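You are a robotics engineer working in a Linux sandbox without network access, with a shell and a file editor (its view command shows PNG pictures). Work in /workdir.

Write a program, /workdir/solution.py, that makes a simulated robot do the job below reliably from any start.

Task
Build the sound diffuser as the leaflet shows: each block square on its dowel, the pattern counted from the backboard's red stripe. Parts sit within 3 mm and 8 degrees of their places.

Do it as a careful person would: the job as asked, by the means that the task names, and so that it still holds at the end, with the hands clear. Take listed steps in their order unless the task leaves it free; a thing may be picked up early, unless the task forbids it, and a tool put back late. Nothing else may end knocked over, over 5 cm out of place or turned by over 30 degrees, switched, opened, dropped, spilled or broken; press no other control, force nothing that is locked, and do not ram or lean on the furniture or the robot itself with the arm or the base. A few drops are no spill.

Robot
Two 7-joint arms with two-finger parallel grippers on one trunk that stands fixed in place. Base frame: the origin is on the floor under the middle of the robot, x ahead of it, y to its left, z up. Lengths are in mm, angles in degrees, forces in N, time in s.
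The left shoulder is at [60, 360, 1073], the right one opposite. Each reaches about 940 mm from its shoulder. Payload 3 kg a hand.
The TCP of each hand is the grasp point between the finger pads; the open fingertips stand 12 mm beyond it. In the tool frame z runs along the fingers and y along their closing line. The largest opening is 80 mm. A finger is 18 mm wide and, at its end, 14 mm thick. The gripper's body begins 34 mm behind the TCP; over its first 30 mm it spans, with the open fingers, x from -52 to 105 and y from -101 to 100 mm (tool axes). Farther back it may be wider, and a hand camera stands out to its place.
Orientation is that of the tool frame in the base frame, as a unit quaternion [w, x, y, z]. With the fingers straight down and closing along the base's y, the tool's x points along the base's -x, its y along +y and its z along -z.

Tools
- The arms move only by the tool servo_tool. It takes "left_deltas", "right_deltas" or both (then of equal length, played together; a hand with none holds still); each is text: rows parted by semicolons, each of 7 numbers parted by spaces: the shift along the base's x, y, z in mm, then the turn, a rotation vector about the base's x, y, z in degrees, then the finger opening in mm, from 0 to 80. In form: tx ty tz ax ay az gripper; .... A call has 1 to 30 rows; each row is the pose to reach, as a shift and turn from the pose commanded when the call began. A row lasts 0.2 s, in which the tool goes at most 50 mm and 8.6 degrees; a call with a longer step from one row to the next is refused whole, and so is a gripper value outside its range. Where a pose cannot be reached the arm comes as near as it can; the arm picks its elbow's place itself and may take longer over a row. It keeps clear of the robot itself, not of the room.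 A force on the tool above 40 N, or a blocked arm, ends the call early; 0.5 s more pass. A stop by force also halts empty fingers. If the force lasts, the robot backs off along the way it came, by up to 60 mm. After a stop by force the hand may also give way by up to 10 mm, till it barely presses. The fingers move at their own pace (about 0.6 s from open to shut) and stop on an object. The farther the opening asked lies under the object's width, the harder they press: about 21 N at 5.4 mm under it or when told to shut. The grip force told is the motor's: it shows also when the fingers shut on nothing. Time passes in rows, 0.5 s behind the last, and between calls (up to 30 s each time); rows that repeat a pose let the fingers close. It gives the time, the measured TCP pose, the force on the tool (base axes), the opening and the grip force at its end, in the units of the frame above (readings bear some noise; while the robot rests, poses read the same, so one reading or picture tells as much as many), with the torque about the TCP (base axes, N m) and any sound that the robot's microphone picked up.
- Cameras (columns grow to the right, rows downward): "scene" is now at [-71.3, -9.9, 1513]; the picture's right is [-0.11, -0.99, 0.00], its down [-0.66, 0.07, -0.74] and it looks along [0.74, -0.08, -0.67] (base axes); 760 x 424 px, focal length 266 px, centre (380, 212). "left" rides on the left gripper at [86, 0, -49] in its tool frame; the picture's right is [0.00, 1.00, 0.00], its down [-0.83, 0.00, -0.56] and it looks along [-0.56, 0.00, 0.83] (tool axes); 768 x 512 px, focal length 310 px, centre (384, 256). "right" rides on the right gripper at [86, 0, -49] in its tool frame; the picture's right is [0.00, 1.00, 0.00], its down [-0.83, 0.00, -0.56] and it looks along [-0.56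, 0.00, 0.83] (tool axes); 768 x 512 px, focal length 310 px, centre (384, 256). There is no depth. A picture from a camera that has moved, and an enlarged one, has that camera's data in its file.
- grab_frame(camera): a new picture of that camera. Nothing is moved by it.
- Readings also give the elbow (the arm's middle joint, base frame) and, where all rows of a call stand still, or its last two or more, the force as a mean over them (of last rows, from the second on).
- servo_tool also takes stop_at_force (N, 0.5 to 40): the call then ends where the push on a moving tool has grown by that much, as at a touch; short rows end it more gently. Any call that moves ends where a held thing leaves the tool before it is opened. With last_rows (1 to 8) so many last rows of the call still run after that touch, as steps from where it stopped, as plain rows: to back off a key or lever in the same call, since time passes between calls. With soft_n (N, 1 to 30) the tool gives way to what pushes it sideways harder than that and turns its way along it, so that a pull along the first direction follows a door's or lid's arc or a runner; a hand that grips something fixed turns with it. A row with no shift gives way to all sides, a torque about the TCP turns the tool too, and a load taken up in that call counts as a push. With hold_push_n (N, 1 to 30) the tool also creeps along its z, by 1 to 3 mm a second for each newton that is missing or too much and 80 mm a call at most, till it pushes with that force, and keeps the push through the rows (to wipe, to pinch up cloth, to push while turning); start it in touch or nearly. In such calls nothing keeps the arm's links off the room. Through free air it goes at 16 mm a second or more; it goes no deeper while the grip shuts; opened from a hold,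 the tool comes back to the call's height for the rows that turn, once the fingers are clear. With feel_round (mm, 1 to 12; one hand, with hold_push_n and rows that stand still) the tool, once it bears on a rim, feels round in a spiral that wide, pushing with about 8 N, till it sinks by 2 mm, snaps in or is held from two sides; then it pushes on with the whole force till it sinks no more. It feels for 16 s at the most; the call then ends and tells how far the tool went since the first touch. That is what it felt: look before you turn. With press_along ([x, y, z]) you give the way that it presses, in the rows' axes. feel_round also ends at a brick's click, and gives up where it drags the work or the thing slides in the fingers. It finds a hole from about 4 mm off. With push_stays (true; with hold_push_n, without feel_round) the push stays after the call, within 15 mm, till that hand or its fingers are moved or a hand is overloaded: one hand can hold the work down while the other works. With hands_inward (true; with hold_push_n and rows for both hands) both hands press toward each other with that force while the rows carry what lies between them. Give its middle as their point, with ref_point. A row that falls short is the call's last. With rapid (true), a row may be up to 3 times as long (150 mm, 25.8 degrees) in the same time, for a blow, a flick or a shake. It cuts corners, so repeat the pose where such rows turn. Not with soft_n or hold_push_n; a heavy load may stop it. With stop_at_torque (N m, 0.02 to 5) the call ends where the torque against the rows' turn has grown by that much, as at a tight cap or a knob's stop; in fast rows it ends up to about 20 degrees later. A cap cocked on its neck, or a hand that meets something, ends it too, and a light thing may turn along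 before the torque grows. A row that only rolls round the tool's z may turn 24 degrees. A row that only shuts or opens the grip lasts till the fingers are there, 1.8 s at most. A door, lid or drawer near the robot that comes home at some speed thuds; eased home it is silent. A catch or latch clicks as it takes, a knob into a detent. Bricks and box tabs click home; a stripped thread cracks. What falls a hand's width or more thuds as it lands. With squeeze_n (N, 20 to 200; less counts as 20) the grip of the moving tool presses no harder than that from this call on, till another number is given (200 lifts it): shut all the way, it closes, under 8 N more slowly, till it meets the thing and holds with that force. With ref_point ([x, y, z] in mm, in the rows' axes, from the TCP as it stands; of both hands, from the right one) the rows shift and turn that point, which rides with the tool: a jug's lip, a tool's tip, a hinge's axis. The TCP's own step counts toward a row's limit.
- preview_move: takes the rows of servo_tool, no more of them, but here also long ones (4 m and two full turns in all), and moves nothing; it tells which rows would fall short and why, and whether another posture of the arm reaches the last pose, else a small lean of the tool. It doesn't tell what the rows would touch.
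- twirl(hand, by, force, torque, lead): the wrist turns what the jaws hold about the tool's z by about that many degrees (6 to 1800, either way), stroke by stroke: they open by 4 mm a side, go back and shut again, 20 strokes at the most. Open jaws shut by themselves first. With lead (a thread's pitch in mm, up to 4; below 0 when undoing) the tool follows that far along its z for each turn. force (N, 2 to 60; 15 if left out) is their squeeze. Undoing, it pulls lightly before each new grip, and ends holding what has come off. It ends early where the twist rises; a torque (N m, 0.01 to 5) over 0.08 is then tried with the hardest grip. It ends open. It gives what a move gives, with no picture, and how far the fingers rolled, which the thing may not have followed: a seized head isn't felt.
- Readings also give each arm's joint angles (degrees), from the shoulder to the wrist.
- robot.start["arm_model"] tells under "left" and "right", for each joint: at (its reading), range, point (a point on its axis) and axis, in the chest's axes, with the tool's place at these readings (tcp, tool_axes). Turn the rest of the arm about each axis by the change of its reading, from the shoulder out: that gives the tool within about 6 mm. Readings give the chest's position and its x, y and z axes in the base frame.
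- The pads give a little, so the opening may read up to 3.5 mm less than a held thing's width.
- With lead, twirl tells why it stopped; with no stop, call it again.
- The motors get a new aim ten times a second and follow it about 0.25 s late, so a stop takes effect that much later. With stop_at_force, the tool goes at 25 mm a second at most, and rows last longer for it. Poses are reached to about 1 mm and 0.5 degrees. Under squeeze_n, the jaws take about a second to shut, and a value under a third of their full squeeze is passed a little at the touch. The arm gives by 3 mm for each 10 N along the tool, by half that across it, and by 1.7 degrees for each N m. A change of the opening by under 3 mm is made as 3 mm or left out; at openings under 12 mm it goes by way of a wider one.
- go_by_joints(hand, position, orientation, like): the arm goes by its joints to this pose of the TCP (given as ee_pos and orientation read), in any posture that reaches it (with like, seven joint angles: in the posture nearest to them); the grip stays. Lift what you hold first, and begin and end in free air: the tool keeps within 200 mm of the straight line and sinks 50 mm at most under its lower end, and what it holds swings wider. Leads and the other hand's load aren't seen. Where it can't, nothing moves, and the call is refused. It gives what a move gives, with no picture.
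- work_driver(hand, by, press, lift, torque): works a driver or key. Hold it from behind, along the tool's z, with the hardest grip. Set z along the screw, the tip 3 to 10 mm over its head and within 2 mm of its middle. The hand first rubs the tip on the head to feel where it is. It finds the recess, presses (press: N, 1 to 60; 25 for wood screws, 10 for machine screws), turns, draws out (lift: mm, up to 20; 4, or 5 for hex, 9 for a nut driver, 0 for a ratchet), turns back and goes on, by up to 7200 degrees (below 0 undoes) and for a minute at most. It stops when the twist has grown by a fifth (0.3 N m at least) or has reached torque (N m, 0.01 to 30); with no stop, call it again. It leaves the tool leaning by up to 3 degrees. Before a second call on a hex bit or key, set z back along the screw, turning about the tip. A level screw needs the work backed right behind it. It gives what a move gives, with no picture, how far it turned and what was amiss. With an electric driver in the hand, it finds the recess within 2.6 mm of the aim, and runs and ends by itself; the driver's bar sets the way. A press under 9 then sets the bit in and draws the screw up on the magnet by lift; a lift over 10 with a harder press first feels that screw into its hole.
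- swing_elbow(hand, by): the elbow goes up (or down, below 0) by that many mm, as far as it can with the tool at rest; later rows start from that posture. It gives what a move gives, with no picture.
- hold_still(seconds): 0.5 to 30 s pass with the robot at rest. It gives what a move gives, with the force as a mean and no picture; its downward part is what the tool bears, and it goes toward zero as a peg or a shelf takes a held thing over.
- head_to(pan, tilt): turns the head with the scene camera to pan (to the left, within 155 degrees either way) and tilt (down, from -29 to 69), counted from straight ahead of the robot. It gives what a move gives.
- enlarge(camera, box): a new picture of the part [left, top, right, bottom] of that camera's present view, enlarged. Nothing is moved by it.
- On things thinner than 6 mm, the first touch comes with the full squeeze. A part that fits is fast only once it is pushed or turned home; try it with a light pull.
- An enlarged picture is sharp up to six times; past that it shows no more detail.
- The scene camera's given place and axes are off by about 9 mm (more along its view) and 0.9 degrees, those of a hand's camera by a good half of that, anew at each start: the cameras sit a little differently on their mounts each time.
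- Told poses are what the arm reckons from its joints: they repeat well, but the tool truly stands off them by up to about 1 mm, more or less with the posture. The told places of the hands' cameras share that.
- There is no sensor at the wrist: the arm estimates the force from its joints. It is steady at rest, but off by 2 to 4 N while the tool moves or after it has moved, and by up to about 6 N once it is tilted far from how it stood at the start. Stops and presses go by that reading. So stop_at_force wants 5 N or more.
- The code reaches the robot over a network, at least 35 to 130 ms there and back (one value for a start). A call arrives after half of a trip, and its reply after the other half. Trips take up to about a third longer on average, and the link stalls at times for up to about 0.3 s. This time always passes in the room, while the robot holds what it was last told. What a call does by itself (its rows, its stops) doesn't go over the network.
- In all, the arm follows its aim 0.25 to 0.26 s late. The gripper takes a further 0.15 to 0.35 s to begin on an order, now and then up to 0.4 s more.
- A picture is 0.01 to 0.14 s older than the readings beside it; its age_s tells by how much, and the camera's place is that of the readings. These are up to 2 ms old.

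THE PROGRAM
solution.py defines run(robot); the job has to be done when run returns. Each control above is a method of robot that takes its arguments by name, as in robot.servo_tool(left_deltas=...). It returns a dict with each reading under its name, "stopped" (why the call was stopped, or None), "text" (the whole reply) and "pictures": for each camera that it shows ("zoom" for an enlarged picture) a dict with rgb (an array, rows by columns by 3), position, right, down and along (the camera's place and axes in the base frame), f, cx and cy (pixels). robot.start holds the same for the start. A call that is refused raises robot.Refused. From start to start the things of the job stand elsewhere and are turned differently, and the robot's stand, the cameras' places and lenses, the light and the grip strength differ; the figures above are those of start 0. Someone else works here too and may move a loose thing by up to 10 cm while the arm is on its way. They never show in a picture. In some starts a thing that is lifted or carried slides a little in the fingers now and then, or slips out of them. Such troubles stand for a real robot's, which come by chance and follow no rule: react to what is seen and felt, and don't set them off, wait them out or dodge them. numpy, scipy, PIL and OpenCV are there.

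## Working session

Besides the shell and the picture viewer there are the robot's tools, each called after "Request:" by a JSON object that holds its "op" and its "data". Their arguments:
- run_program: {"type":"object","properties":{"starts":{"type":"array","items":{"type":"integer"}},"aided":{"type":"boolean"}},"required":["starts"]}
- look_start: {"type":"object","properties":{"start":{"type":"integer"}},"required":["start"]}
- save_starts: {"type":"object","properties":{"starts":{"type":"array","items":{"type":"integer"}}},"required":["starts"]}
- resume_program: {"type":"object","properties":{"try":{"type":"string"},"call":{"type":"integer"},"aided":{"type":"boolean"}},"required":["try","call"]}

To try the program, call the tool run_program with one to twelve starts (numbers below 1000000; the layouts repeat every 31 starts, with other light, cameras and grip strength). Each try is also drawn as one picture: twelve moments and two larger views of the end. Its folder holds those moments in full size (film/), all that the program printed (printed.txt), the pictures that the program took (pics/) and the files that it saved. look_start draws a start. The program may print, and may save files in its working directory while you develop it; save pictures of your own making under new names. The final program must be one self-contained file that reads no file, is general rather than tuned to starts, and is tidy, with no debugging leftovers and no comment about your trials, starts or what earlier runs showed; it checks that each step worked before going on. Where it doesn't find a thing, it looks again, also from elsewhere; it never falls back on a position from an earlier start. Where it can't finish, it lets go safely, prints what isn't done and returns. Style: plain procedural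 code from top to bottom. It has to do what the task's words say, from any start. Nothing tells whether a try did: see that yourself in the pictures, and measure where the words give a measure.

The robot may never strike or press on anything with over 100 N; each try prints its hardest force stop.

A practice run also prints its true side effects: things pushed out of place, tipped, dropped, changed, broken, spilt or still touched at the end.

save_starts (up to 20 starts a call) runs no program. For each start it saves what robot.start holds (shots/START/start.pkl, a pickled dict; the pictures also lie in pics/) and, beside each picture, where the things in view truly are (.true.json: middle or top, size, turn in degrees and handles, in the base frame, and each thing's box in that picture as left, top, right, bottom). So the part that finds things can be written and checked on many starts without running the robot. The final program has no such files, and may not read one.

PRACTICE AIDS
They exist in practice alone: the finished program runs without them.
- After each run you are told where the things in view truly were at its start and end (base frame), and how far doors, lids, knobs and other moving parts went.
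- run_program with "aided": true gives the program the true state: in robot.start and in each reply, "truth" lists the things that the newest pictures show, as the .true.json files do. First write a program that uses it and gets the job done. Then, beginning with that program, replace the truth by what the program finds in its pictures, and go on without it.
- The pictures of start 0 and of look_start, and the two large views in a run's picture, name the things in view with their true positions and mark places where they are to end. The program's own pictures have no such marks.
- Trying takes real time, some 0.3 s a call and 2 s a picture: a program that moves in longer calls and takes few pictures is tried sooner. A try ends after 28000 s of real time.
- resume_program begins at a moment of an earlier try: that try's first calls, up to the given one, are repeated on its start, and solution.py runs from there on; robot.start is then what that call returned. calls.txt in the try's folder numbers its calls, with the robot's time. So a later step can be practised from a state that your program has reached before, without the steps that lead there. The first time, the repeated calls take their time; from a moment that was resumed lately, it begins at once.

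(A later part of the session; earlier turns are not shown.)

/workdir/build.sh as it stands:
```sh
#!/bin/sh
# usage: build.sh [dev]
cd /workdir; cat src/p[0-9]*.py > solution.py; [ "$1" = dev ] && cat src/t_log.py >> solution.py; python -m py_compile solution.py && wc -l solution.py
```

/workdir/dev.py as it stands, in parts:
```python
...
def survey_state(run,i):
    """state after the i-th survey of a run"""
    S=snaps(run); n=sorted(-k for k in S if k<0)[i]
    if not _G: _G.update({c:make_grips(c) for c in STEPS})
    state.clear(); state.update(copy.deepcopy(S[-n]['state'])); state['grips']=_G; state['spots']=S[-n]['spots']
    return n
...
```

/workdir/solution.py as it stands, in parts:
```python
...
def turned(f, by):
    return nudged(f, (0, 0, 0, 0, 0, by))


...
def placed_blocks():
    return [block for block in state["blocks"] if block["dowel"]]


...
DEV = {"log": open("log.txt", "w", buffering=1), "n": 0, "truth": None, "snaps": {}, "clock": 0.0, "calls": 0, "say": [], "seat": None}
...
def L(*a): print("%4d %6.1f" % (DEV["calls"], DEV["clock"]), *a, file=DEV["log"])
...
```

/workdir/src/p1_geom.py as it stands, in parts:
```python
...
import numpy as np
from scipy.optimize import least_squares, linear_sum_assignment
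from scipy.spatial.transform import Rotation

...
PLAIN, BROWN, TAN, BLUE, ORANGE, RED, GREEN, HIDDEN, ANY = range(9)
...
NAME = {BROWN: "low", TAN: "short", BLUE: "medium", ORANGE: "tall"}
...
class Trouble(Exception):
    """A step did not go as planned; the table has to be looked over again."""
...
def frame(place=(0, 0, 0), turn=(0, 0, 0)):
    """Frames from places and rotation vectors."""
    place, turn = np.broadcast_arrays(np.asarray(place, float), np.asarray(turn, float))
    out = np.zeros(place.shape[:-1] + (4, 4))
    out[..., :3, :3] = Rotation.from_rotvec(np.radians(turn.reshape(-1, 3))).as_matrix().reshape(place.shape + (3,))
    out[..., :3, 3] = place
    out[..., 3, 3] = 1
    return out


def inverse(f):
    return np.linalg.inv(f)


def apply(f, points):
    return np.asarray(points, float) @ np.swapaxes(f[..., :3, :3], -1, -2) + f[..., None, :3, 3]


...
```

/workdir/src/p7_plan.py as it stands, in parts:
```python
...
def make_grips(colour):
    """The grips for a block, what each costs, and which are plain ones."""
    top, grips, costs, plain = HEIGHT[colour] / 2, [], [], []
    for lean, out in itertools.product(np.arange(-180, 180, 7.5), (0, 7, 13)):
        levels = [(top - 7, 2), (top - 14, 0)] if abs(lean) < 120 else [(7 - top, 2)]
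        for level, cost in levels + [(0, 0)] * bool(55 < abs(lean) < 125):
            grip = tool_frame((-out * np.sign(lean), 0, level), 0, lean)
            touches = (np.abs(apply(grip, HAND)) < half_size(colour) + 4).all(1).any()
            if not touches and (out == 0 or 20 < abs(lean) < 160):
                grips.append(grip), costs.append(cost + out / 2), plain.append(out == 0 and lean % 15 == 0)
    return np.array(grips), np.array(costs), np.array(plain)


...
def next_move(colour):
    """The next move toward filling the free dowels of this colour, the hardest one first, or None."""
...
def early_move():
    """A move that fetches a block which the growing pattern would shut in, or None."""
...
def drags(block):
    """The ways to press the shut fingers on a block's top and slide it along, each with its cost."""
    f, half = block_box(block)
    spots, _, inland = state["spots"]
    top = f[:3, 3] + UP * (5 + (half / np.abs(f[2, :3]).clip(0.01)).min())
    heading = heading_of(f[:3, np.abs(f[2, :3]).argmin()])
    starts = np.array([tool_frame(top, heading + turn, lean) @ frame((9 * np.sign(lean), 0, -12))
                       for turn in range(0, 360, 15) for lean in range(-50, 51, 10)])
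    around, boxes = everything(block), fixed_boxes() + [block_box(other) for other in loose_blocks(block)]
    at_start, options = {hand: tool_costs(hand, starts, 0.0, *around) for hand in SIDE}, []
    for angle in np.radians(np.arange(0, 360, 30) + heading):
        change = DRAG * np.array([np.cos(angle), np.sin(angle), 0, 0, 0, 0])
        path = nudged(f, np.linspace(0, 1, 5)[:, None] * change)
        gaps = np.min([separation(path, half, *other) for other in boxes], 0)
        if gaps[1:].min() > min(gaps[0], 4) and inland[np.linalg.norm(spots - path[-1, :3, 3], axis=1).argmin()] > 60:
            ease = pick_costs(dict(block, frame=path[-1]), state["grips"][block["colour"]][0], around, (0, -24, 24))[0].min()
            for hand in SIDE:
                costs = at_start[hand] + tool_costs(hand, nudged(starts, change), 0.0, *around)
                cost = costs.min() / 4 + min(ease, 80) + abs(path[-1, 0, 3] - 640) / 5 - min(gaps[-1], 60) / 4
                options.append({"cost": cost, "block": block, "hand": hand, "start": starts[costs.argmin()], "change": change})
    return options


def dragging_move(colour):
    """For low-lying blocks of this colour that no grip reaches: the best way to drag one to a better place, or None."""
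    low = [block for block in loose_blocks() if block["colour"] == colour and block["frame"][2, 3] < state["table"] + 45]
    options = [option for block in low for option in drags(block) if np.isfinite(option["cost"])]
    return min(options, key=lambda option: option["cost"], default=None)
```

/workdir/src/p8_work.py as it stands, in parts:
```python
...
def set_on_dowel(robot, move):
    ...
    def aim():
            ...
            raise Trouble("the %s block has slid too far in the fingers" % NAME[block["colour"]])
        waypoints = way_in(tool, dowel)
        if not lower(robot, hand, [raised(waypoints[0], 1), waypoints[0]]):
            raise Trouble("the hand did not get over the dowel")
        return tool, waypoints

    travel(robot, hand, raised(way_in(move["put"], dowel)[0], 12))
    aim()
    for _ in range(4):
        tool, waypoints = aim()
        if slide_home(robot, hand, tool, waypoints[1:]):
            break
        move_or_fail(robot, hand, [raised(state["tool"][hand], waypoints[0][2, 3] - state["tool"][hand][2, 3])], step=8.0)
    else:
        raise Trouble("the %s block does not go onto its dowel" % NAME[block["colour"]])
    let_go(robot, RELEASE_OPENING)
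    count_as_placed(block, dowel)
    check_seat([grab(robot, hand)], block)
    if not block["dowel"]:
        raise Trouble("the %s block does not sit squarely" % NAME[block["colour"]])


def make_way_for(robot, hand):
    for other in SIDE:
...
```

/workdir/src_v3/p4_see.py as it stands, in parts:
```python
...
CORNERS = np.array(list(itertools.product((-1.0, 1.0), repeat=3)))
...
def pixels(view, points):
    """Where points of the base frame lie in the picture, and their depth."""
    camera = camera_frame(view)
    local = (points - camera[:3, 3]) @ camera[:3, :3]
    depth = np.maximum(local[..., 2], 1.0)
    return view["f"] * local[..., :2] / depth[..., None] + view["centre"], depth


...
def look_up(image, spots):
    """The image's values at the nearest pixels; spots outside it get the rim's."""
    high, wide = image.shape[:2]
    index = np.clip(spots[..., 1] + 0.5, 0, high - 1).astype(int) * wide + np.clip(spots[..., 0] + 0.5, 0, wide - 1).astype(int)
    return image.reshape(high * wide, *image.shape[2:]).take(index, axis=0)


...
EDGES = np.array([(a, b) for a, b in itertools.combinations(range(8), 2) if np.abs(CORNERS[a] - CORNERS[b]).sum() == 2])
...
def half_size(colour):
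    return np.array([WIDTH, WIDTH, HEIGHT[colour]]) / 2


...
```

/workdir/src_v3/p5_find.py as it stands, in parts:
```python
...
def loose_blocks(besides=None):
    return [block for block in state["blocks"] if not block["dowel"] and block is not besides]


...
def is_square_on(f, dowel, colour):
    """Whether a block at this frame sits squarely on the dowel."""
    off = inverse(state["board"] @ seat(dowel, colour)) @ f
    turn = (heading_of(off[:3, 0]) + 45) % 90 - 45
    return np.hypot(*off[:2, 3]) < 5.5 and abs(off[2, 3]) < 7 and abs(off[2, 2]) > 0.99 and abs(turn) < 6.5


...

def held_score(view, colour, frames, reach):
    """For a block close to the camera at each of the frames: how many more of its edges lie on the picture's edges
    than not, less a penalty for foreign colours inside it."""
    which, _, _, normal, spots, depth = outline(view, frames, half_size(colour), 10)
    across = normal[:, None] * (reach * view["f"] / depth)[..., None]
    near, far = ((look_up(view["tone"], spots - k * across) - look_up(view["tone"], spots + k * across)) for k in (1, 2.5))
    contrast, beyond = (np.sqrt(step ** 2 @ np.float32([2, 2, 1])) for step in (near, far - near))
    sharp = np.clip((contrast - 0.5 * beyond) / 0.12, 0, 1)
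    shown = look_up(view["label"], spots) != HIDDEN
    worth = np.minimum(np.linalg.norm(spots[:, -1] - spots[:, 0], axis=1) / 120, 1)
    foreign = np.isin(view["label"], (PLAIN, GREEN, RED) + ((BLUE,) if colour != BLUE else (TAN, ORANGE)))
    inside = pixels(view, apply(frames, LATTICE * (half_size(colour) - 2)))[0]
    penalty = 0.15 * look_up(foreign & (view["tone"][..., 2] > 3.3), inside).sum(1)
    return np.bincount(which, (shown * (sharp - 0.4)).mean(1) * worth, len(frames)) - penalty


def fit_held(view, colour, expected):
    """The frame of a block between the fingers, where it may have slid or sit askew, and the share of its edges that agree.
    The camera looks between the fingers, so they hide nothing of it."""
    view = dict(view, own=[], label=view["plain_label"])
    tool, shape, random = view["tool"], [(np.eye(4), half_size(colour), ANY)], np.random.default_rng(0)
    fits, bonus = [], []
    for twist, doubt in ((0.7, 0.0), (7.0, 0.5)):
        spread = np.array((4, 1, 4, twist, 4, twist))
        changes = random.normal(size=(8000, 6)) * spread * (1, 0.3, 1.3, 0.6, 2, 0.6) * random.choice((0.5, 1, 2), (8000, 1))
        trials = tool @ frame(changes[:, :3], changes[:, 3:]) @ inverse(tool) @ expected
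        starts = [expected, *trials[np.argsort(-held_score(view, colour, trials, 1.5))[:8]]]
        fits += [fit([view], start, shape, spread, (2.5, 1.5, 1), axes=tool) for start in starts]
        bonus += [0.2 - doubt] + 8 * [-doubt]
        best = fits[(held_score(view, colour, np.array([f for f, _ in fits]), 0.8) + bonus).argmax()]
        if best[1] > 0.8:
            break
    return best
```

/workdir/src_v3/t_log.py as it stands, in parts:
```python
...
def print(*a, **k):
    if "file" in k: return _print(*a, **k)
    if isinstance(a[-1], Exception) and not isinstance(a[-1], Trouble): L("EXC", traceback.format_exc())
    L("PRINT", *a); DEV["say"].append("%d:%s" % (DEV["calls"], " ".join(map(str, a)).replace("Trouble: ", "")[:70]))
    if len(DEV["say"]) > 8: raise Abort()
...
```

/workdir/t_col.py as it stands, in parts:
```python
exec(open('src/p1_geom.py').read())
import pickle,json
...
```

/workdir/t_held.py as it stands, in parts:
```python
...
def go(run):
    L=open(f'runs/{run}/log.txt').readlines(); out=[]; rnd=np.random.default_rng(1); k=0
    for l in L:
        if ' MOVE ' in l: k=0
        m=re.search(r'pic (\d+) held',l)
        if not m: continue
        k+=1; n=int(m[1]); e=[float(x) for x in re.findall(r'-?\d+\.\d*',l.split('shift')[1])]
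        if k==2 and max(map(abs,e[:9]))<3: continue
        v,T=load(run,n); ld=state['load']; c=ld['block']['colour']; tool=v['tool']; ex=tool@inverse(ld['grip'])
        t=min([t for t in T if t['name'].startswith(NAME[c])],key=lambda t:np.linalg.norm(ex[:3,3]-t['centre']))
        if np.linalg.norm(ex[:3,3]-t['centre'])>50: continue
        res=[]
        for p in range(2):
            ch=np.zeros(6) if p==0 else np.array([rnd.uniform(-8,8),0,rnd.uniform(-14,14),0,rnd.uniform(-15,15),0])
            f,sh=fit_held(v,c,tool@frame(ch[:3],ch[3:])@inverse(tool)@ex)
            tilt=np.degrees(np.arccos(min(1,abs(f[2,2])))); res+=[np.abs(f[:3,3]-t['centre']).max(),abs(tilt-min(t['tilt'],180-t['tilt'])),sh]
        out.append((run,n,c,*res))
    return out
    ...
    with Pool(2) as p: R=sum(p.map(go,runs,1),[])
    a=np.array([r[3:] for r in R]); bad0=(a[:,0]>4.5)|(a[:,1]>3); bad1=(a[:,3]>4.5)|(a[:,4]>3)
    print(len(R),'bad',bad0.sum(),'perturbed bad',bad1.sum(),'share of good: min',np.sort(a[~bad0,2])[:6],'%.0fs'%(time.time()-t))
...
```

View /workdir/pics/a.png

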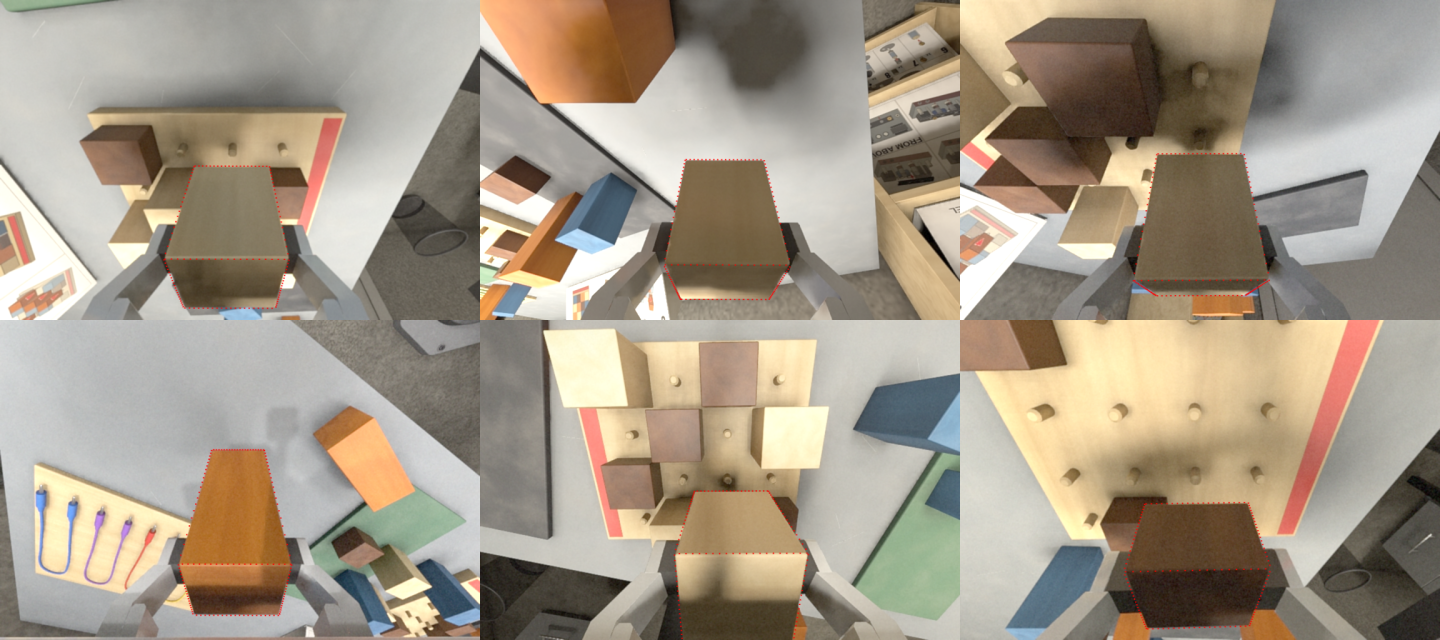

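```bash
cd /workdir; export OMP_NUM_THREADS=1 OPENBLAS_NUM_THREADS=1; python - <<'E'
p='src/p5_find.py'; s=open(p).read()
s=s.replace('''def held_score(view, colour, frames, reach):
    """For a block close to the camera at each of the frames: how many more of its edges lie on the picture's edges
    than not, less a penalty for foreign colours inside it."""
''','''def stray_edges(view, colour, frames):
    """For a block between the fingers at each of the frames: about how many sharp edges cross its faces."""
    middle = int(view["centre"][0])
    tone = np.median(view["tone"][:, middle - 24:middle + 24], 1)
    near, far = (np.roll(tone, k, 0) - np.roll(tone, -k, 0) for k in (2, 5))
    contrast, beyond = (np.sqrt(step ** 2 @ (2, 2, 1)) for step in (near, far - near))
    sharp = contrast - beyond
    rows = np.flatnonzero((sharp > 0.05) & (sharp >= maximum_filter1d(sharp, 11)))
    edges = apply(frames, CORNERS[EDGES].mean(1) * half_size(colour))
    crosswise = np.abs(apply(inverse(view["tool"]), edges[0])[:, 1]).argsort()[:4]
    off = pixels(view, edges[:, crosswise])[0][..., 1:] - rows
    on_face = (off > 0).any(1) & (off < 0).any(1) & (np.abs(off) > 8).all(1) & (rows > 5) & (rows < len(tone) - 6)
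    return np.minimum(on_face @ np.minimum(sharp[rows] / 0.05 - 1, 1), 1.5)


def held_score(view, colour, frames, reach):
    """For a block close to the camera at each of the frames: how many more of its edges lie on the picture's edges
    than not, less a penalty for foreign colours and edges inside it."""
''')
s=s.replace('''    penalty = 0.15 * look_up(foreign & (view["tone"][..., 2] > 3.3), inside).sum(1)
''','''    penalty = 0.15 * look_up(foreign & (view["tone"][..., 2] > 3.3), inside).sum(1) + 0.5 * stray_edges(view, colour, frames)
''')
s=s.replace("bonus += [0.2 - doubt]","bonus += [0.4 - doubt]")
s=s.replace("abs(off[2, 2]) > 0.99 and abs(turn) < 6.5","abs(off[2, 2]) > 0.96 and abs(turn) < 6.5")
open(p,'w').write(s)
p='src/p1_geom.py'; s=open(p).read()
s=s.replace("from scipy.optimize import least_squares, linear_sum_assignment\n","from scipy.ndimage import maximum_filter1d\nfrom scipy.optimize import least_squares\n")
open(p,'w').write(s)
p='src/p7_plan.py'; s=open(p).read()
s=s.replace("for level, cost in levels + [(0, 0)] * bool(55 < abs(lean) < 125):","for level, cost in levels + [(0, 0)] * bool(55 < abs(lean) < 125) + [(top, 45)] * bool(abs(lean) < 20):")
s=s.replace("if gaps[1:].min() > min(gaps[0], 4) and inland","if gaps[1:].min() > np.clip(gaps[0], -4, 4) and gaps[0] > -6 and inland")
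open(p,'w').write(s)
p='src/p8_work.py'; s=open(p).read()
s=s.replace('''    for _ in range(4):
        tool, waypoints = aim()''','''    for misses in range(4):
        tool, waypoints = aim()''')
s=s.replace('''        raise Trouble("the %s block does not sit squarely" % NAME[block["colour"]])
''','''        raise Trouble("the %s block does not sit squarely" % NAME[block["colour"]])
    if misses:
        raise Trouble("the %s block missed its dowel at first and may have turned a neighbour" % NAME[block["colour"]])
''')
open(p,'w').write(s)
E
grep -n linear_sum src/*.py; cat > t1.py <<'E'
from dev import *
n=survey_state('018_start186',2); print(n,[(NAME[b['colour']],b['frame'][:3,3].round()) for b in loose_blocks()])
m=early_move(); print(m and (m['block']['frame'][:3,3],m['goal'][:3,3]))
m=next_move(BROWN); print(m and (m['cost'],m['hand'],m['dowel'],m['grip'],m['skew']))
print(dragging_move(BROWN))
E
python t1.py; sed -i 's/bad0=(a\[:,0\]>4.5)|(a\[:,1\]>3); bad1=(a\[:,3\]>4.5)|(a\[:,4\]>3)/bad0=(a[:,0]>4.5)|(a[:,1]>7); bad1=(a[:,3]>4.5)|(a[:,4]>7)/; s/if k==2 and max/if k==2 and 0 and max/; s/^    return out/    dev._S.clear(); return out/' t_held.py; python t_held.py 016 017 018
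```

```text
114 [('tall', array([782., 221., 803.])), ('tall', array([869., 395., 794.])), ('tall', array([ 674., -506.,  793.])), ('medium', array([ 943., -287.,  781.])), ('medium', array([ 660., -186.,  781.])), ('medium', array([791., 314., 791.])), ('low', array([799.,  43., 774.])), ('tall', array([ 660., -603.,  792.]))]
None
(np.float64(66.14444619020111), 'left', (2, 0), array([[-0.99,  0.  ,  0.13, -0.  ],
       [ 0.  ,  1.  ,  0.  , -0.  ],
       [-0.13,  0.  , -0.99, 15.  ],
       [ 0.  ,  0.  ,  0.  ,  1.  ]]), np.int64(0))
None
1216 bad 3 perturbed bad 3 share of good: min [0.54 0.63 0.66 0.74 0.75 0.76] 256s
start139 108 c3 | e3 t4 s0.66 | e4 t8 s0.66
start175 185 c3 | e4 t13 s0.68 | e3 t3 s0.83
start187 66 c2 | e3 t12 s0.69 | e2 t7 s0.76
start194 28 c4 | e26 t0 s0.91 | e26 t0 s0.91
start216 52 c1 | e1 t0 s0.87 | e6 t11 s0.68
```

```bash
cd /workdir; cat > src/t_inject.py <<'E'

# ---- fault injection: one block is set on its dowel turned and its check skipped
_sod = set_on_dowel
def set_on_dowel(robot, move):
    global check_seat
    k = int(abs(robot.start["left_ee_pos"][0]) * 10) % 12
    if not DEV.get("injected") and k < 5 and len(placed_blocks()) == k and not any(np.abs(np.subtract(b["dowel"], move["dowel"])).sum() == 1 for b in placed_blocks()):
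        DEV["injected"] = True; L("PRINT INJECT", move["dowel"]); DEV["say"].append("INJECT")
        move = dict(move, goal=turned(move["goal"], 14)); keep = check_seat; check_seat = lambda *a: None
        try: return _sod(robot, move)
        finally: check_seat = keep
    return _sod(robot, move)
E
./build.sh dev; cat src/t_inject.py >> solution.py; python -m py_compile solution.py
```

```text
1694 solution.py
```

Request:
{"op": "run_program", "data": {"starts": [195,196,197,198,199,200,201,202,203,204,205,217], "aided": true}}

```text
start 195: the program ran to its end; ended at 805 s after 445 calls; force stops 0; side effects: none; picture: runs/019_start195/film.png
truly, at the start (base frame, mm): dowel backboard middle [762.0, 34.0, 756.0], turned -90.0 degrees; low block middle [615.0, 241.0, 764.0], turned -31.0 degrees; low block middle [698.0, 267.0, 764.0], turned -89.0 degrees; low block middle [683.0, -378.0, 755.0], turned -151.0 degrees; low block middle [704.0, -289.0, 764.0], turned -94.0 degrees; short block middle [747.0, 186.0, 767.0], turned -105.0 degrees; short block middle [714.0, 326.0, 776.0], turned 83.0 degrees; short block middle [597.0, -296.0, 776.0], turned 176.0 degrees; short block middle [704.0, -211.0, 776.0], turned -93.0 degrees; medium block middle [775.0, 345.0, 789.0], turned -86.0 degrees; medium block middle [857.0, 184.0, 780.0], turned 140.0 degrees; medium block middle [772.0, -204.0, 789.0], turned 114.0 degrees; medium block middle [706.0, -127.0, 780.0], turned 156.0 degrees; tall block middle [776.0, 267.0, 801.0], turned -90.0 degrees; tall block middle [811.0, 482.0, 792.0], turned 58.0 degrees; tall block middle [782.0, -289.0, 801.0], turned -85.0 degrees
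truly, at the end (base frame, mm): dowel backboard middle [763.0, 34.0, 756.0], turned -90.0 degrees; low block middle [841.0, -34.0, 773.0], turned -90.0 degrees; low block middle [705.0, 12.0, 773.0], turned -90.0 degrees; low block middle [796.0, 102.0, 773.0], turned 90.0 degrees; low block middle [750.0, 57.0, 773.0], turned -90.0 degrees; short block middle [841.0, 56.0, 785.0], turned 90.0 degrees; short block middle [704.0, 103.0, 785.0], turned 90.0 degrees; short block middle [750.0, -34.0, 785.0], turned 180.0 degrees; medium block middle [796.0, 56.0, 798.0], turned 0.0 degrees; medium block middle [841.0, 11.0, 798.0], turned -180.0 degrees; medium block middle [704.0, -34.0, 798.0], turned 0.0 degrees; medium block middle [750.0, 102.0, 798.0], turned 180.0 degrees; tall block middle [750.0, 11.0, 810.0], turned -90.0 degrees; tall block middle [842.0, 102.0, 810.0], turned 90.0 degrees; tall block middle [705.0, 57.0, 810.0], turned -90.0 degrees; tall block middle [796.0, -35.0, 810.0], turned 180.0 degrees
805s sim, 761s real, 16 placed; 445:The diffuser is built.

start 196: the program ran to its end; ended at 1078 s after 566 calls; force stops 0; side effects: none; picture: runs/019_start196/film.png
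truly, at the start (base frame, mm): dowel backboard middle [779.0, 57.0, 756.0], turned -97.0 degrees; low block middle [606.0, 293.0, 764.0], turned 42.0 degrees; low block middle [704.0, 271.0, 764.0], turned -90.0 degrees; low block middle [725.0, -388.0, 755.0], turned 136.0 degrees; low block middle [704.0, -289.0, 764.0], turned -94.0 degrees; short block middle [598.0, 148.0, 767.0], turned -153.0 degrees; short block middle [700.0, 362.0, 776.0], turned -118.0 degrees; short block middle [807.0, -130.0, 767.0], turned -18.0 degrees; short block middle [704.0, -211.0, 776.0], turned -93.0 degrees; medium block middle [779.0, 436.0, 762.0], turned 81.0 degrees; medium block middle [950.0, 303.0, 780.0], turned -72.0 degrees; medium block middle [782.0, -211.0, 789.0], turned -86.0 degrees; medium block middle [697.0, -98.0, 780.0], turned -91.0 degrees; tall block middle [782.0, 271.0, 801.0], turned -91.0 degrees; tall block middle [938.0, 465.0, 792.0], turned -58.0 degrees; tall block middle [782.0, -289.0, 801.0], turned -85.0 degrees
truly, at the end (base frame, mm): dowel backboard middle [775.0, 55.0, 756.0], turned -98.0 degrees; low block middle [843.0, -23.0, 773.0], turned -9.0 degrees; low block middle [766.0, 80.0, 773.0], turned 172.0 degrees; low block middle [818.0, 118.0, 773.0], turned 171.0 degrees; low block middle [714.0, 41.0, 773.0], turned -99.0 degrees; short block middle [856.0, 67.0, 785.0], turned 81.0 degrees; short block middle [805.0, 28.0, 785.0], turned -98.0 degrees; short block middle [727.0, 131.0, 785.0], turned 172.0 degrees; short block middle [752.0, -11.0, 785.0], turned -8.0 degrees; medium block middle [708.0, -4.0, 798.0], turned 171.0 degrees; medium block middle [772.0, 125.0, 798.0], turned -98.0 degrees; medium block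 middle [811.0, 73.0, 798.0], turned 171.0 degrees; medium block middle [850.0, 22.0, 798.0], turned -8.0 degrees; tall block middle [863.0, 112.0, 810.0], turned -98.0 degrees; tall block middle [798.0, -17.0, 810.0], turned -99.0 degrees; tall block middle [759.0, 34.0, 810.0], turned 172.0 degrees
1078s sim, 973s real, 16 placed; INJECT | 122:the right arm was stopped: stopped in row 12 (right hand): the held th | 324:the right arm was stopped: stopped in row 4 (right hand): the held thi | 566:The diffuser is built.

start 197: the program ran to its end; ended at 926 s after 482 calls; force stops 0; side effects: none; picture: runs/019_start197/film.png
truly, at the start (base frame, mm): dowel backboard middle [776.0, -3.0, 756.0], turned 38.0 degrees; low block middle [738.0, 198.0, 755.0], turned -125.0 degrees; low block middle [704.0, 271.0, 764.0], turned -90.0 degrees; low block middle [596.0, -216.0, 764.0], turned 161.0 degrees; low block middle [704.0, -289.0, 764.0], turned -94.0 degrees; short block middle [762.0, 469.0, 767.0], turned 132.0 degrees; short block middle [704.0, 349.0, 776.0], turned -91.0 degrees; short block middle [664.0, -381.0, 767.0], turned -139.0 degrees; short block middle [715.0, -209.0, 776.0], turned -31.0 degrees; medium block middle [782.0, 349.0, 789.0], turned -86.0 degrees; medium block middle [899.0, 448.0, 780.0], turned 152.0 degrees; medium block middle [782.0, -211.0, 789.0], turned -86.0 degrees; medium block middle [860.0, -289.0, 789.0], turned -90.0 degrees; tall block middle [782.0, 271.0, 801.0], turned -91.0 degrees; tall block middle [590.0, 198.0, 792.0], turned 15.0 degrees; tall block middle [783.0, -322.0, 801.0], turned 132.0 degrees
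truly, at the end (base frame, mm): dowel backboard middle [776.0, -3.0, 756.0], turned 38.0 degrees; low block middle [766.0, -28.0, 773.0], turned 128.0 degrees; low block middle [783.0, 100.0, 773.0], turned -143.0 degrees; low block middle [830.0, -36.0, 773.0], turned 128.0 degrees; low block middle [702.0, -19.0, 773.0], turned -52.0 degrees; short block middle [774.0, 37.0, 785.0], turned 128.0 degrees; short block middle [838.0, 28.0, 785.0], turned -142.0 degrees; short block middle [758.0, -91.0, 785.0], turned -53.0 degrees; short block middle [710.0, 45.0, 785.0], turned -142.0 degrees; medium block middle [730.0, -55.0, 798.0], turned -53.0 degrees; medium block middle [747.0, 73.0, 798.0], turned 128.0 degrees; medium block middle [866.0, -8.0, 798.0], turned 37.0 degrees; medium block middle [738.0, 9.0, 798.0], turned -53.0 degrees; tall block middle [793.0, -64.0, 810.0], turned -143.0 degrees; tall block middle [810.0, 64.0, 810.0], turned 38.0 degrees; tall block middle [802.0, 0.0, 810.0], turned 128.0 degrees
926s sim, 826s real, 16 placed; INJECT | 189:the short block is not where it was | 482:The diffuser is built.

start 198: the program ran to its end; ended at 1043 s after 542 calls; force stops 0; side effects: none; picture: runs/019_start198/film.png
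truly, at the start (base frame, mm): dowel backboard middle [790.0, 24.0, 756.0], turned -85.0 degrees; low block middle [593.0, 137.0, 755.0], turned 156.0 degrees; low block middle [696.0, 217.0, 764.0], turned -93.0 degrees; low block middle [574.0, -278.0, 761.0], turned -136.0 degrees; low block middle [704.0, -364.0, 764.0], turned 15.0 degrees; short block middle [627.0, 295.0, 776.0], turned 116.0 degrees; short block middle [700.0, 295.0, 776.0], turned -95.0 degrees; short block middle [733.0, -498.0, 767.0], turned 140.0 degrees; short block middle [648.0, -243.0, 776.0], turned 175.0 degrees; medium block middle [778.0, 290.0, 789.0], turned -90.0 degrees; medium block middle [801.0, 405.0, 780.0], turned 105.0 degrees; medium block middle [782.0, -261.0, 789.0], turned -86.0 degrees; medium block middle [860.0, -425.0, 775.0], turned 89.0 degrees; tall block middle [774.0, 212.0, 801.0], turned -94.0 degrees; tall block middle [729.0, 509.0, 792.0], turned 116.0 degrees; tall block middle [786.0, -330.0, 801.0], turned 63.0 degrees
truly, at the end (base frame, mm): dowel backboard middle [790.0, 23.0, 756.0], turned -85.0 degrees; low block middle [874.0, -39.0, 773.0], turned -177.0 degrees; low block middle [734.0, -5.0, 773.0], turned -175.0 degrees; low block middle [817.0, 94.0, 773.0], turned -176.0 degrees; low block middle [776.0, 44.0, 773.0], turned 5.0 degrees; short block middle [866.0, 52.0, 785.0], turned 5.0 degrees; short block middle [726.0, 86.0, 785.0], turned -175.0 degrees; short block middle [824.0, 3.0, 785.0], turned -85.0 degrees; short block middle [783.0, -46.0, 785.0], turned 95.0 degrees; medium block middle [737.0, -50.0, 798.0], turned 4.0 degrees; medium block middle [821.0, 48.0, 798.0], turned 5.0 degrees; medium block middle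 [870.0, 7.0, 798.0], turned 5.0 degrees; medium block middle [964.0, -77.0, 762.0], turned -3.0 degrees; tall block middle [774.0, 212.0, 801.0], turned -94.0 degrees; tall block middle [729.0, 509.0, 792.0], turned 116.0 degrees; tall block middle [786.0, -330.0, 801.0], turned 63.0 degrees
1043s sim, 893s real, 11 placed; 244:the right arm was stopped: stopped in row 21 (right hand): the held th | 333:no medium block can be brought to its dowel | 364:no medium block can be brought to its dowel | 393:no medium block can be brought to its dowel | 423:no medium block can be brought to its dowel | 453:no medium block can be brought to its dowel | 482:no medium block can be brought to its dowel | 512:no medium block can be brought to its dowel | 542:no medium block can be brought to its dowel | ABORT

start 199: the program ran to its end; ended at 1007 s after 555 calls; force stops 0; side effects: none; picture: runs/019_start199/film.png
truly, at the start (base frame, mm): dowel backboard middle [790.0, 79.0, 756.0], turned 61.0 degrees; low block middle [599.0, 118.0, 755.0], turned 0.0 degrees; low block middle [704.0, 271.0, 764.0], turned -90.0 degrees; low block middle [849.0, -235.0, 764.0], turned -114.0 degrees; low block middle [704.0, -289.0, 764.0], turned -94.0 degrees; short block middle [626.0, 271.0, 776.0], turned -89.0 degrees; short block middle [704.0, 349.0, 776.0], turned -91.0 degrees; short block middle [811.0, -111.0, 767.0], turned 106.0 degrees; short block middle [704.0, -211.0, 776.0], turned -93.0 degrees; medium block middle [782.0, 349.0, 789.0], turned -86.0 degrees; medium block middle [936.0, 316.0, 780.0], turned 46.0 degrees; medium block middle [782.0, -211.0, 789.0], turned -86.0 degrees; medium block middle [888.0, -317.0, 789.0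], turned -53.0 degrees; tall block middle [782.0, 271.0, 801.0], turned -91.0 degrees; tall block middle [822.0, 465.0, 792.0], turned -8.0 degrees; tall block middle [782.0, -289.0, 801.0], turned -85.0 degrees
truly, at the end (base frame, mm): dowel backboard middle [790.0, 78.0, 756.0], turned 61.0 degrees; low block middle [852.0, 69.0, 773.0], turned -120.0 degrees; low block middle [790.0, 52.0, 773.0], turned 61.0 degrees; low block middle [755.0, 176.0, 773.0], turned -29.0 degrees; low block middle [727.0, 34.0, 773.0], turned -119.0 degrees; short block middle [834.0, 131.0, 785.0], turned -29.0 degrees; short block middle [807.0, -11.0, 785.0], turned -119.0 degrees; short block middle [772.0, 114.0, 785.0], turned 151.0 degrees; short block middle [710.0, 96.0, 785.0], turned -119.0 degrees; medium block middle [874.0, 109.0, 798.0], turned -29.0 degrees; medium block middle [733.0, 136.0, 798.0], turned 60.0 degrees; medium block middle [768.0, 12.0, 798.0], turned -119.0 degrees; medium block middle [750.0, 74.0, 798.0], turned -29.0 degrees; tall block middle [812.0, 92.0, 810.0], turned -29.0 degrees; tall block middle [829.0, 29.0, 810.0], turned -29.0 degrees; tall block middle [688.0, 56.0, 810.0], turned -119.0 degrees
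1007s sim, 931s real, 16 placed; INJECT | 322:the medium block does not go onto its dowel | 555:The diffuser is built.

start 200: the program ran to its end; ended at 952 s after 493 calls; force stops 0; side effects: none; picture: runs/019_start200/film.png
truly, at the start (base frame, mm): dowel backboard middle [753.0, 25.0, 756.0], turned -92.0 degrees; low block middle [798.0, 179.0, 755.0], turned -146.0 degrees; low block middle [704.0, 271.0, 764.0], turned -90.0 degrees; low block middle [798.0, -123.0, 755.0], turned 180.0 degrees; low block middle [704.0, -289.0, 764.0], turned -94.0 degrees; short block middle [590.0, 148.0, 767.0], turned 76.0 degrees; short block middle [704.0, 349.0, 776.0], turned -91.0 degrees; short block middle [613.0, -323.0, 776.0], turned -122.0 degrees; short block middle [704.0, -211.0, 776.0], turned -93.0 degrees; medium block middle [782.0, 349.0, 789.0], turned -86.0 degrees; medium block middle [943.0, 368.0, 780.0], turned 121.0 degrees; medium block middle [782.0, -211.0, 789.0], turned -86.0 degrees; medium block middle [946.0, -259.0, 780.0], turned -68.0 degrees; tall block middle [782.0, 271.0, 801.0], turned -91.0 degrees; tall block middle [913.0, 82.0, 792.0], turned -77.0 degrees; tall block middle [772.0, -274.0, 801.0], turned 13.0 degrees
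truly, at the end (base frame, mm): dowel backboard middle [751.0, 25.0, 756.0], turned -92.0 degrees; low block middle [828.0, -46.0, 773.0], turned 178.0 degrees; low block middle [739.0, 48.0, 773.0], turned 178.0 degrees; low block middle [786.0, 92.0, 773.0], turned -2.0 degrees; low block middle [692.0, 3.0, 773.0], turned -92.0 degrees; short block middle [784.0, 1.0, 785.0], turned -2.0 degrees; short block middle [831.0, 45.0, 785.0], turned -92.0 degrees; short block middle [695.0, 95.0, 785.0], turned -92.0 degrees; short block middle [736.0, -43.0, 785.0], turned -2.0 degrees; medium block middle [785.0, 47.0, 798.0], turned -2.0 degrees; medium block middle [691.0, -42.0, 798.0], turned -1.0 degrees; medium block middle [829.0, -1.0, 798.0], turned -92.0 degrees; medium block middle [741.0, 94.0, 798.0], turned -91.0 degrees; tall block middle [694.0, 49.0, 810.0], turned -92.0 degrees; tall block middle [738.0, 2.0, 810.0], turned -1.0 degrees; tall block middle [782.0, -44.0, 810.0], turned -92.0 degrees
952s sim, 846s real, 16 placed; 264:the medium block is not where it was | 493:The diffuser is built.

start 201: the program ran to its end; ended at 916 s after 480 calls; force stops 0; side effects: none; picture: runs/019_start201/film.png
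truly, at the start (base frame, mm): dowel backboard middle [759.0, 11.0, 756.0], turned -156.0 degrees; low block middle [875.0, 196.0, 755.0], turned 14.0 degrees; low block middle [700.0, 277.0, 764.0], turned -89.0 degrees; low block middle [584.0, 98.0, 755.0], turned 176.0 degrees; low block middle [703.0, -282.0, 764.0], turned -92.0 degrees; short block middle [596.0, 227.0, 774.0], turned 129.0 degrees; short block middle [700.0, 355.0, 776.0], turned -91.0 degrees; short block middle [585.0, -142.0, 767.0], turned -2.0 degrees; short block middle [641.0, -223.0, 776.0], turned 7.0 degrees; medium block middle [765.0, 381.0, 789.0], turned 58.0 degrees; medium block middle [951.0, 325.0, 780.0], turned -32.0 degrees; medium block middle [778.0, -202.0, 789.0], turned -84.0 degrees; medium block middle [864.0, -236.0, 789.0], turned 138.0 degrees; tall block middle [783.0, 286.0, 801.0], turned -42.0 degrees; tall block middle [634.0, 357.0, 801.0], turned 74.0 degrees; tall block middle [781.0, -280.0, 801.0], turned -83.0 degrees
truly, at the end (base frame, mm): dowel backboard middle [759.0, 9.0, 756.0], turned -156.0 degrees; low block middle [775.0, 30.0, 773.0], turned -66.0 degrees; low block middle [714.0, 54.0, 773.0], turned -66.0 degrees; low block middle [835.0, 7.0, 773.0], turned 114.0 degrees; low block middle [728.0, -90.0, 773.0], turned 114.0 degrees; short block middle [798.0, 90.0, 785.0], turned 114.0 degrees; short block middle [691.0, -7.0, 785.0], turned -156.0 degrees; short block middle [812.0, -53.0, 785.0], turned -66.0 degrees; short block middle [751.0, -30.0, 785.0], turned 24.0 degrees; medium block middle [817.0, 48.0, 798.0], turned 24.0 degrees; medium block middle [673.0, 35.0, 798.0], turned -67.0 degrees; medium block middle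 [793.0, -11.0, 798.0], turned -66.0 degrees; medium block middle [770.0, -72.0, 798.0], turned 114.0 degrees; tall block middle [710.0, -48.0, 810.0], turned -66.0 degrees; tall block middle [733.0, 12.0, 810.0], turned 24.0 degrees; tall block middle [756.0, 72.0, 810.0], turned -66.0 degrees
916s sim, 841s real, 16 placed; 71:the hand did not get down to the short block | 480:The diffuser is built.

start 202: the program ran to its end; ended at 1368 s after 696 calls; force stops 0; side effects: none; picture: runs/019_start202/film.png
truly, at the start (base frame, mm): dowel backboard middle [743.0, 30.0, 756.0], turned -90.0 degrees; low block middle [846.0, 188.0, 755.0], turned 131.0 degrees; low block middle [704.0, 271.0, 764.0], turned -90.0 degrees; low block middle [590.0, -10.0, 755.0], turned 68.0 degrees; low block middle [704.0, -322.0, 764.0], turned -25.0 degrees; short block middle [588.0, 124.0, 767.0], turned 72.0 degrees; short block middle [704.0, 349.0, 776.0], turned -91.0 degrees; short block middle [604.0, -122.0, 767.0], turned -123.0 degrees; short block middle [642.0, -206.0, 776.0], turned 94.0 degrees; medium block middle [793.0, 339.0, 789.0], turned -139.0 degrees; medium block middle [934.0, 468.0, 780.0], turned -14.0 degrees; medium block middle [782.0, -211.0, 789.0], turned -86.0 degrees; medium block middle [885.0, -371.0, 772.0], turned -90.0 degrees; tall block middle [782.0, 271.0, 801.0], turned -91.0 degrees; tall block middle [622.0, 484.0, 792.0], turned 78.0 degrees; tall block middle [782.0, -289.0, 801.0], turned -85.0 degrees
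truly, at the end (base frame, mm): dowel backboard middle [743.0, 29.0, 756.0], turned -90.0 degrees; low block middle [685.0, 7.0, 773.0], turned 90.0 degrees; low block middle [731.0, 52.0, 773.0], turned -180.0 degrees; low block middle [776.0, 98.0, 773.0], turned 0.0 degrees; low block middle [822.0, -39.0, 773.0], turned -90.0 degrees; short block middle [684.0, 98.0, 785.0], turned 90.0 degrees; short block middle [822.0, 52.0, 785.0], turned -180.0 degrees; short block middle [776.0, 6.0, 785.0], turned 0.0 degrees; short block middle [730.0, -39.0, 785.0], turned 90.0 degrees; medium block middle [822.0, 7.0, 798.0], turned -90.0 degrees; medium block middle [776.0, 52.0, 798.0], turned -90.0 degrees; medium block middle [731.0, 97.0, 798.0], turned 180.0 degrees; medium block middle [685.0, -39.0, 798.0], turned -1.0 degrees; tall block middle [731.0, 6.0, 810.0], turned -90.0 degrees; tall block middle [821.0, 98.0, 810.0], turned 90.0 degrees; tall block middle [776.0, -39.0, 810.0], turned -90.0 degrees
1368s sim, 1137s real, 16 placed; 30:only 15 blocks are in sight | 176:the left arm was stopped: stopped in row 7 (left hand): the held thing | 206:only 15 blocks are in sight | 325:the left arm was stopped: stopped in row 4 (left hand): the held thing | 355:only 15 blocks are in sight | 392:the left arm was stopped: stopped in row 3 (left hand): the held thing | 452:the right arm was stopped: stopped in row 6 (right hand): the held thi | 696:The diffuser is built.

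start 203: the program ran to its end; ended at 1159 s after 596 calls; force stops 0; side effects: none; picture: runs/019_start203/film.png
truly, at the start (base frame, mm): dowel backboard middle [785.0, 6.0, 756.0], turned -31.0 degrees; low block middle [943.0, 450.0, 755.0], turned 38.0 degrees; low block middle [704.0, 271.0, 764.0], turned -90.0 degrees; low block middle [582.0, -126.0, 755.0], turned 87.0 degrees; low block middle [695.0, -286.0, 764.0], turned -97.0 degrees; short block middle [666.0, 493.0, 767.0], turned 96.0 degrees; short block middle [704.0, 349.0, 776.0], turned -91.0 degrees; short block middle [582.0, 37.0, 767.0], turned -14.0 degrees; short block middle [698.0, -208.0, 776.0], turned -96.0 degrees; medium block middle [774.0, 364.0, 789.0], turned 97.0 degrees; medium block middle [949.0, 312.0, 780.0], turned 94.0 degrees; medium block middle [776.0, -211.0, 789.0], turned -88.0 degrees; medium block middle [637.0, -371.0, 780.0], turned -121.0 degrees; tall block middle [788.0, 281.0, 801.0], turned 1.0 degrees; tall block middle [755.0, 196.0, 792.0], turned 9.0 degrees; tall block middle [773.0, -289.0, 801.0], turned -88.0 degrees
truly, at the end (base frame, mm): dowel backboard middle [785.0, 6.0, 756.0], turned -31.0 degrees; low block middle [743.0, 69.0, 773.0], turned 149.0 degrees; low block middle [774.0, -56.0, 773.0], turned -121.0 degrees; low block middle [884.0, 38.0, 773.0], turned 59.0 degrees; low block middle [759.0, 6.0, 773.0], turned -107.0 degrees; short block middle [805.0, 85.0, 785.0], turned -31.0 degrees; short block middle [821.0, 22.0, 785.0], turned -121.0 degrees; short block middle [837.0, -40.0, 785.0], turned -31.0 degrees; short block middle [696.0, -9.0, 785.0], turned -31.0 degrees; medium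 block middle [845.0, 62.0, 798.0], turned 148.0 degrees; medium block middle [660.0, 90.0, 780.0], turned 60.0 degrees; medium block middle [776.0, -211.0, 789.0], turned -88.0 degrees; medium block middle [814.0, -79.0, 798.0], turned -121.0 degrees; tall block middle [788.0, 281.0, 801.0], turned 1.0 degrees; tall block middle [755.0, 196.0, 792.0], turned 9.0 degrees; tall block middle [724.0, -486.0, 792.0], turned -150.0 degrees
1159s sim, 1016s real, 9 placed; INJECT | 378:the medium block does not go onto its dowel | 418:no low block can be brought to its dowel | 446:no low block can be brought to its dowel | 476:no low block can be brought to its dowel | 506:no low block can be brought to its dowel | 536:no low block can be brought to its dowel | 566:no low block can be brought to its dowel | 596:no low block can be brought to its dowel | ABORT

start 204: the program ran to its end; ended at 990 s after 530 calls; force stops 0; side effects: none; picture: runs/019_start204/film.png
truly, at the start (base frame, mm): dowel backboard middle [743.0, 30.0, 756.0], turned -90.0 degrees; low block middle [851.0, 180.0, 755.0], turned -86.0 degrees; low block middle [704.0, 271.0, 764.0], turned -90.0 degrees; low block middle [572.0, 6.0, 755.0], turned 12.0 degrees; low block middle [704.0, -289.0, 764.0], turned -94.0 degrees; short block middle [598.0, 377.0, 776.0], turned -115.0 degrees; short block middle [704.0, 349.0, 776.0], turned -91.0 degrees; short block middle [568.0, -278.0, 772.0], turned -97.0 degrees; short block middle [645.0, -218.0, 776.0], turned 152.0 degrees; medium block middle [782.0, 349.0, 789.0], turned -86.0 degrees; medium block middle [932.0, 448.0, 780.0], turned -70.0 degrees; medium block middle [782.0, -211.0, 789.0], turned -86.0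 degrees; medium block middle [733.0, -117.0, 780.0], turned 39.0 degrees; tall block middle [782.0, 271.0, 801.0], turned -91.0 degrees; tall block middle [933.0, 114.0, 792.0], turned -168.0 degrees; tall block middle [749.0, -385.0, 762.0], turned 153.0 degrees
truly, at the end (base frame, mm): dowel backboard middle [743.0, 29.0, 756.0], turned -90.0 degrees; low block middle [684.0, 6.0, 773.0], turned 180.0 degrees; low block middle [821.0, -40.0, 773.0], turned 90.0 degrees; low block middle [776.0, 96.0, 773.0], turned 180.0 degrees; short block middle [821.0, 51.0, 785.0], turned -91.0 degrees; short block middle [729.0, -40.0, 785.0], turned 0.0 degrees; short block middle [685.0, 97.0, 785.0], turned 180.0 degrees; medium block middle [776.0, 51.0, 798.0], turned -91.0 degrees; medium block middle [684.0, -40.0, 798.0], turned -91.0 degrees; medium block middle [730.0, 97.0, 798.0], turned 0.0 degrees; medium block middle [821.0, 5.0, 798.0], turned 90.0 degrees; tall block middle [730.0, 6.0, 810.0], turned -90.0 degrees; tall block middle [822.0, 97.0, 810.0], turned -90.0 degrees; tall block middle [684.0, 51.0, 810.0], turned -1.0 degrees; tall block middle [775.0, -40.0, 810.0], turned 0.0 degrees
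990s sim, 867s real, 16 placed; INJECT | 270:the medium block missed its dowel at first and may have turned a neigh | 326:the medium block is not where it was | 530:The diffuser is built.

start 205: the program ran to its end; ended at 1028 s after 566 calls; force stops 0; side effects: none; picture: runs/019_start205/film.png
truly, at the start (base frame, mm): dowel backboard middle [743.0, 30.0, 756.0], turned -90.0 degrees; low block middle [608.0, 286.0, 764.0], turned 128.0 degrees; low block middle [713.0, 272.0, 764.0], turned -88.0 degrees; low block middle [589.0, 87.0, 755.0], turned 82.0 degrees; low block middle [704.0, -289.0, 764.0], turned -94.0 degrees; short block middle [880.0, 287.0, 776.0], turned 4.0 degrees; short block middle [710.0, 350.0, 776.0], turned -89.0 degrees; short block middle [692.0, -476.0, 767.0], turned -36.0 degrees; short block middle [704.0, -211.0, 776.0], turned -93.0 degrees; medium block middle [792.0, 438.0, 762.0], turned -5.0 degrees; medium block middle [846.0, 178.0, 780.0], turned -58.0 degrees; medium block middle [782.0, -211.0, 789.0], turned -86.0 degrees; medium block middle [883.0, -255.0, 789.0], turned 6.0 degrees; tall block middle [791.0, 275.0, 801.0], turned -88.0 degrees; tall block middle [910.0, 89.0, 792.0], turned -93.0 degrees; tall block middle [787.0, -312.0, 801.0], turned 25.0 degrees
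truly, at the end (base frame, mm): dowel backboard middle [741.0, 27.0, 756.0], turned -90.0 degrees; low block middle [774.0, 95.0, 773.0], turned 0.0 degrees; low block middle [728.0, 50.0, 773.0], turned 180.0 degrees; low block middle [819.0, -42.0, 773.0], turned 90.0 degrees; low block middle [682.0, 5.0, 773.0], turned -1.0 degrees; short block middle [683.0, 96.0, 785.0], turned -90.0 degrees; short block middle [820.0, 50.0, 785.0], turned -1.0 degrees; short block middle [727.0, -41.0, 785.0], turned 0.0 degrees; short block middle [774.0, 4.0, 785.0], turned -90.0 degrees; medium block middle [682.0, -41.0, 798.0], turned -91.0 degrees; medium block middle [819.0, 4.0, 798.0], turned 0.0 degrees; medium block middle [774.0, 49.0, 798.0], turned 0.0 degrees; medium block middle [729.0, 95.0, 798.0], turned 0.0 degrees; tall block middle [728.0, 4.0, 810.0], turned -91.0 degrees; tall block middle [820.0, 95.0, 810.0], turned -90.0 degrees; tall block middle [683.0, 50.0, 810.0], turned 89.0 degrees
1028s sim, 909s real, 16 placed; INJECT | 307:the medium block does not go onto its dowel | 566:The diffuser is built.

start 217: the program ran to its end; ended at 959 s after 508 calls; force stops 0; side effects: none; picture: runs/019_start217/film.png
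truly, at the start (base frame, mm): dowel backboard middle [777.0, -29.0, 756.0], turned -81.0 degrees; low block middle [723.0, 413.0, 755.0], turned -5.0 degrees; low block middle [704.0, 221.0, 764.0], turned -90.0 degrees; low block middle [753.0, -436.0, 755.0], turned 6.0 degrees; low block middle [704.0, -339.0, 764.0], turned -94.0 degrees; short block middle [735.0, 137.0, 767.0], turned -177.0 degrees; short block middle [704.0, 299.0, 776.0], turned -91.0 degrees; short block middle [582.0, -89.0, 767.0], turned 87.0 degrees; short block middle [704.0, -261.0, 776.0], turned -93.0 degrees; medium block middle [791.0, 314.0, 789.0], turned 63.0 degrees; medium block middle [597.0, 137.0, 780.0], turned 86.0 degrees; medium block middle [782.0, -261.0, 789.0], turned -86.0 degrees; medium block middle [943.0, -288.0, 780.0], turned 36.0 degrees; tall block middle [782.0, 221.0, 801.0], turned -91.0 degrees; tall block middle [869.0, 395.0, 792.0], turned 49.0 degrees; tall block middle [782.0, -339.0, 801.0], turned -85.0 degrees
truly, at the end (base frame, mm): dowel backboard middle [778.0, -30.0, 756.0], turned -81.0 degrees; low block middle [866.0, -84.0, 773.0], turned 112.0 degrees; low block middle [799.0, 43.0, 773.0], turned -81.0 degrees; low block middle [762.0, -10.0, 773.0], turned 99.0 degrees; low block middle [724.0, -62.0, 773.0], turned 9.0 degrees; short block middle [777.0, -99.0, 785.0], turned -171.0 degrees; short block middle [709.0, 28.0, 785.0], turned -171.0 degrees; short block middle [851.0, 6.0, 785.0], turned -171.0 degrees; short block middle [814.0, -47.0, 785.0], turned -80.0 degrees; medium block middle [791.0, 314.0, 789.0], turned 63.0 degrees; medium block middle [659.0, 102.0, 780.0], turned 60.0 degrees; medium block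 middle [782.0, -261.0, 789.0], turned -86.0 degrees; medium block middle [943.0, -288.0, 780.0], turned 36.0 degrees; tall block middle [782.0, 221.0, 801.0], turned -91.0 degrees; tall block middle [869.0, 395.0, 792.0], turned 49.0 degrees; tall block middle [782.0, -339.0, 801.0], turned -85.0 degrees
959s sim, 838s real, 7 placed; INJECT | 291:the medium block does not go onto its dowel | 331:no low block can be brought to its dowel | 359:no low block can be brought to its dowel | 389:no low block can be brought to its dowel | 419:no low block can be brought to its dowel | 449:no low block can be brought to its dowel | 478:no low block can be brought to its dowel | 508:no low block can be brought to its dowel | ABORT
```

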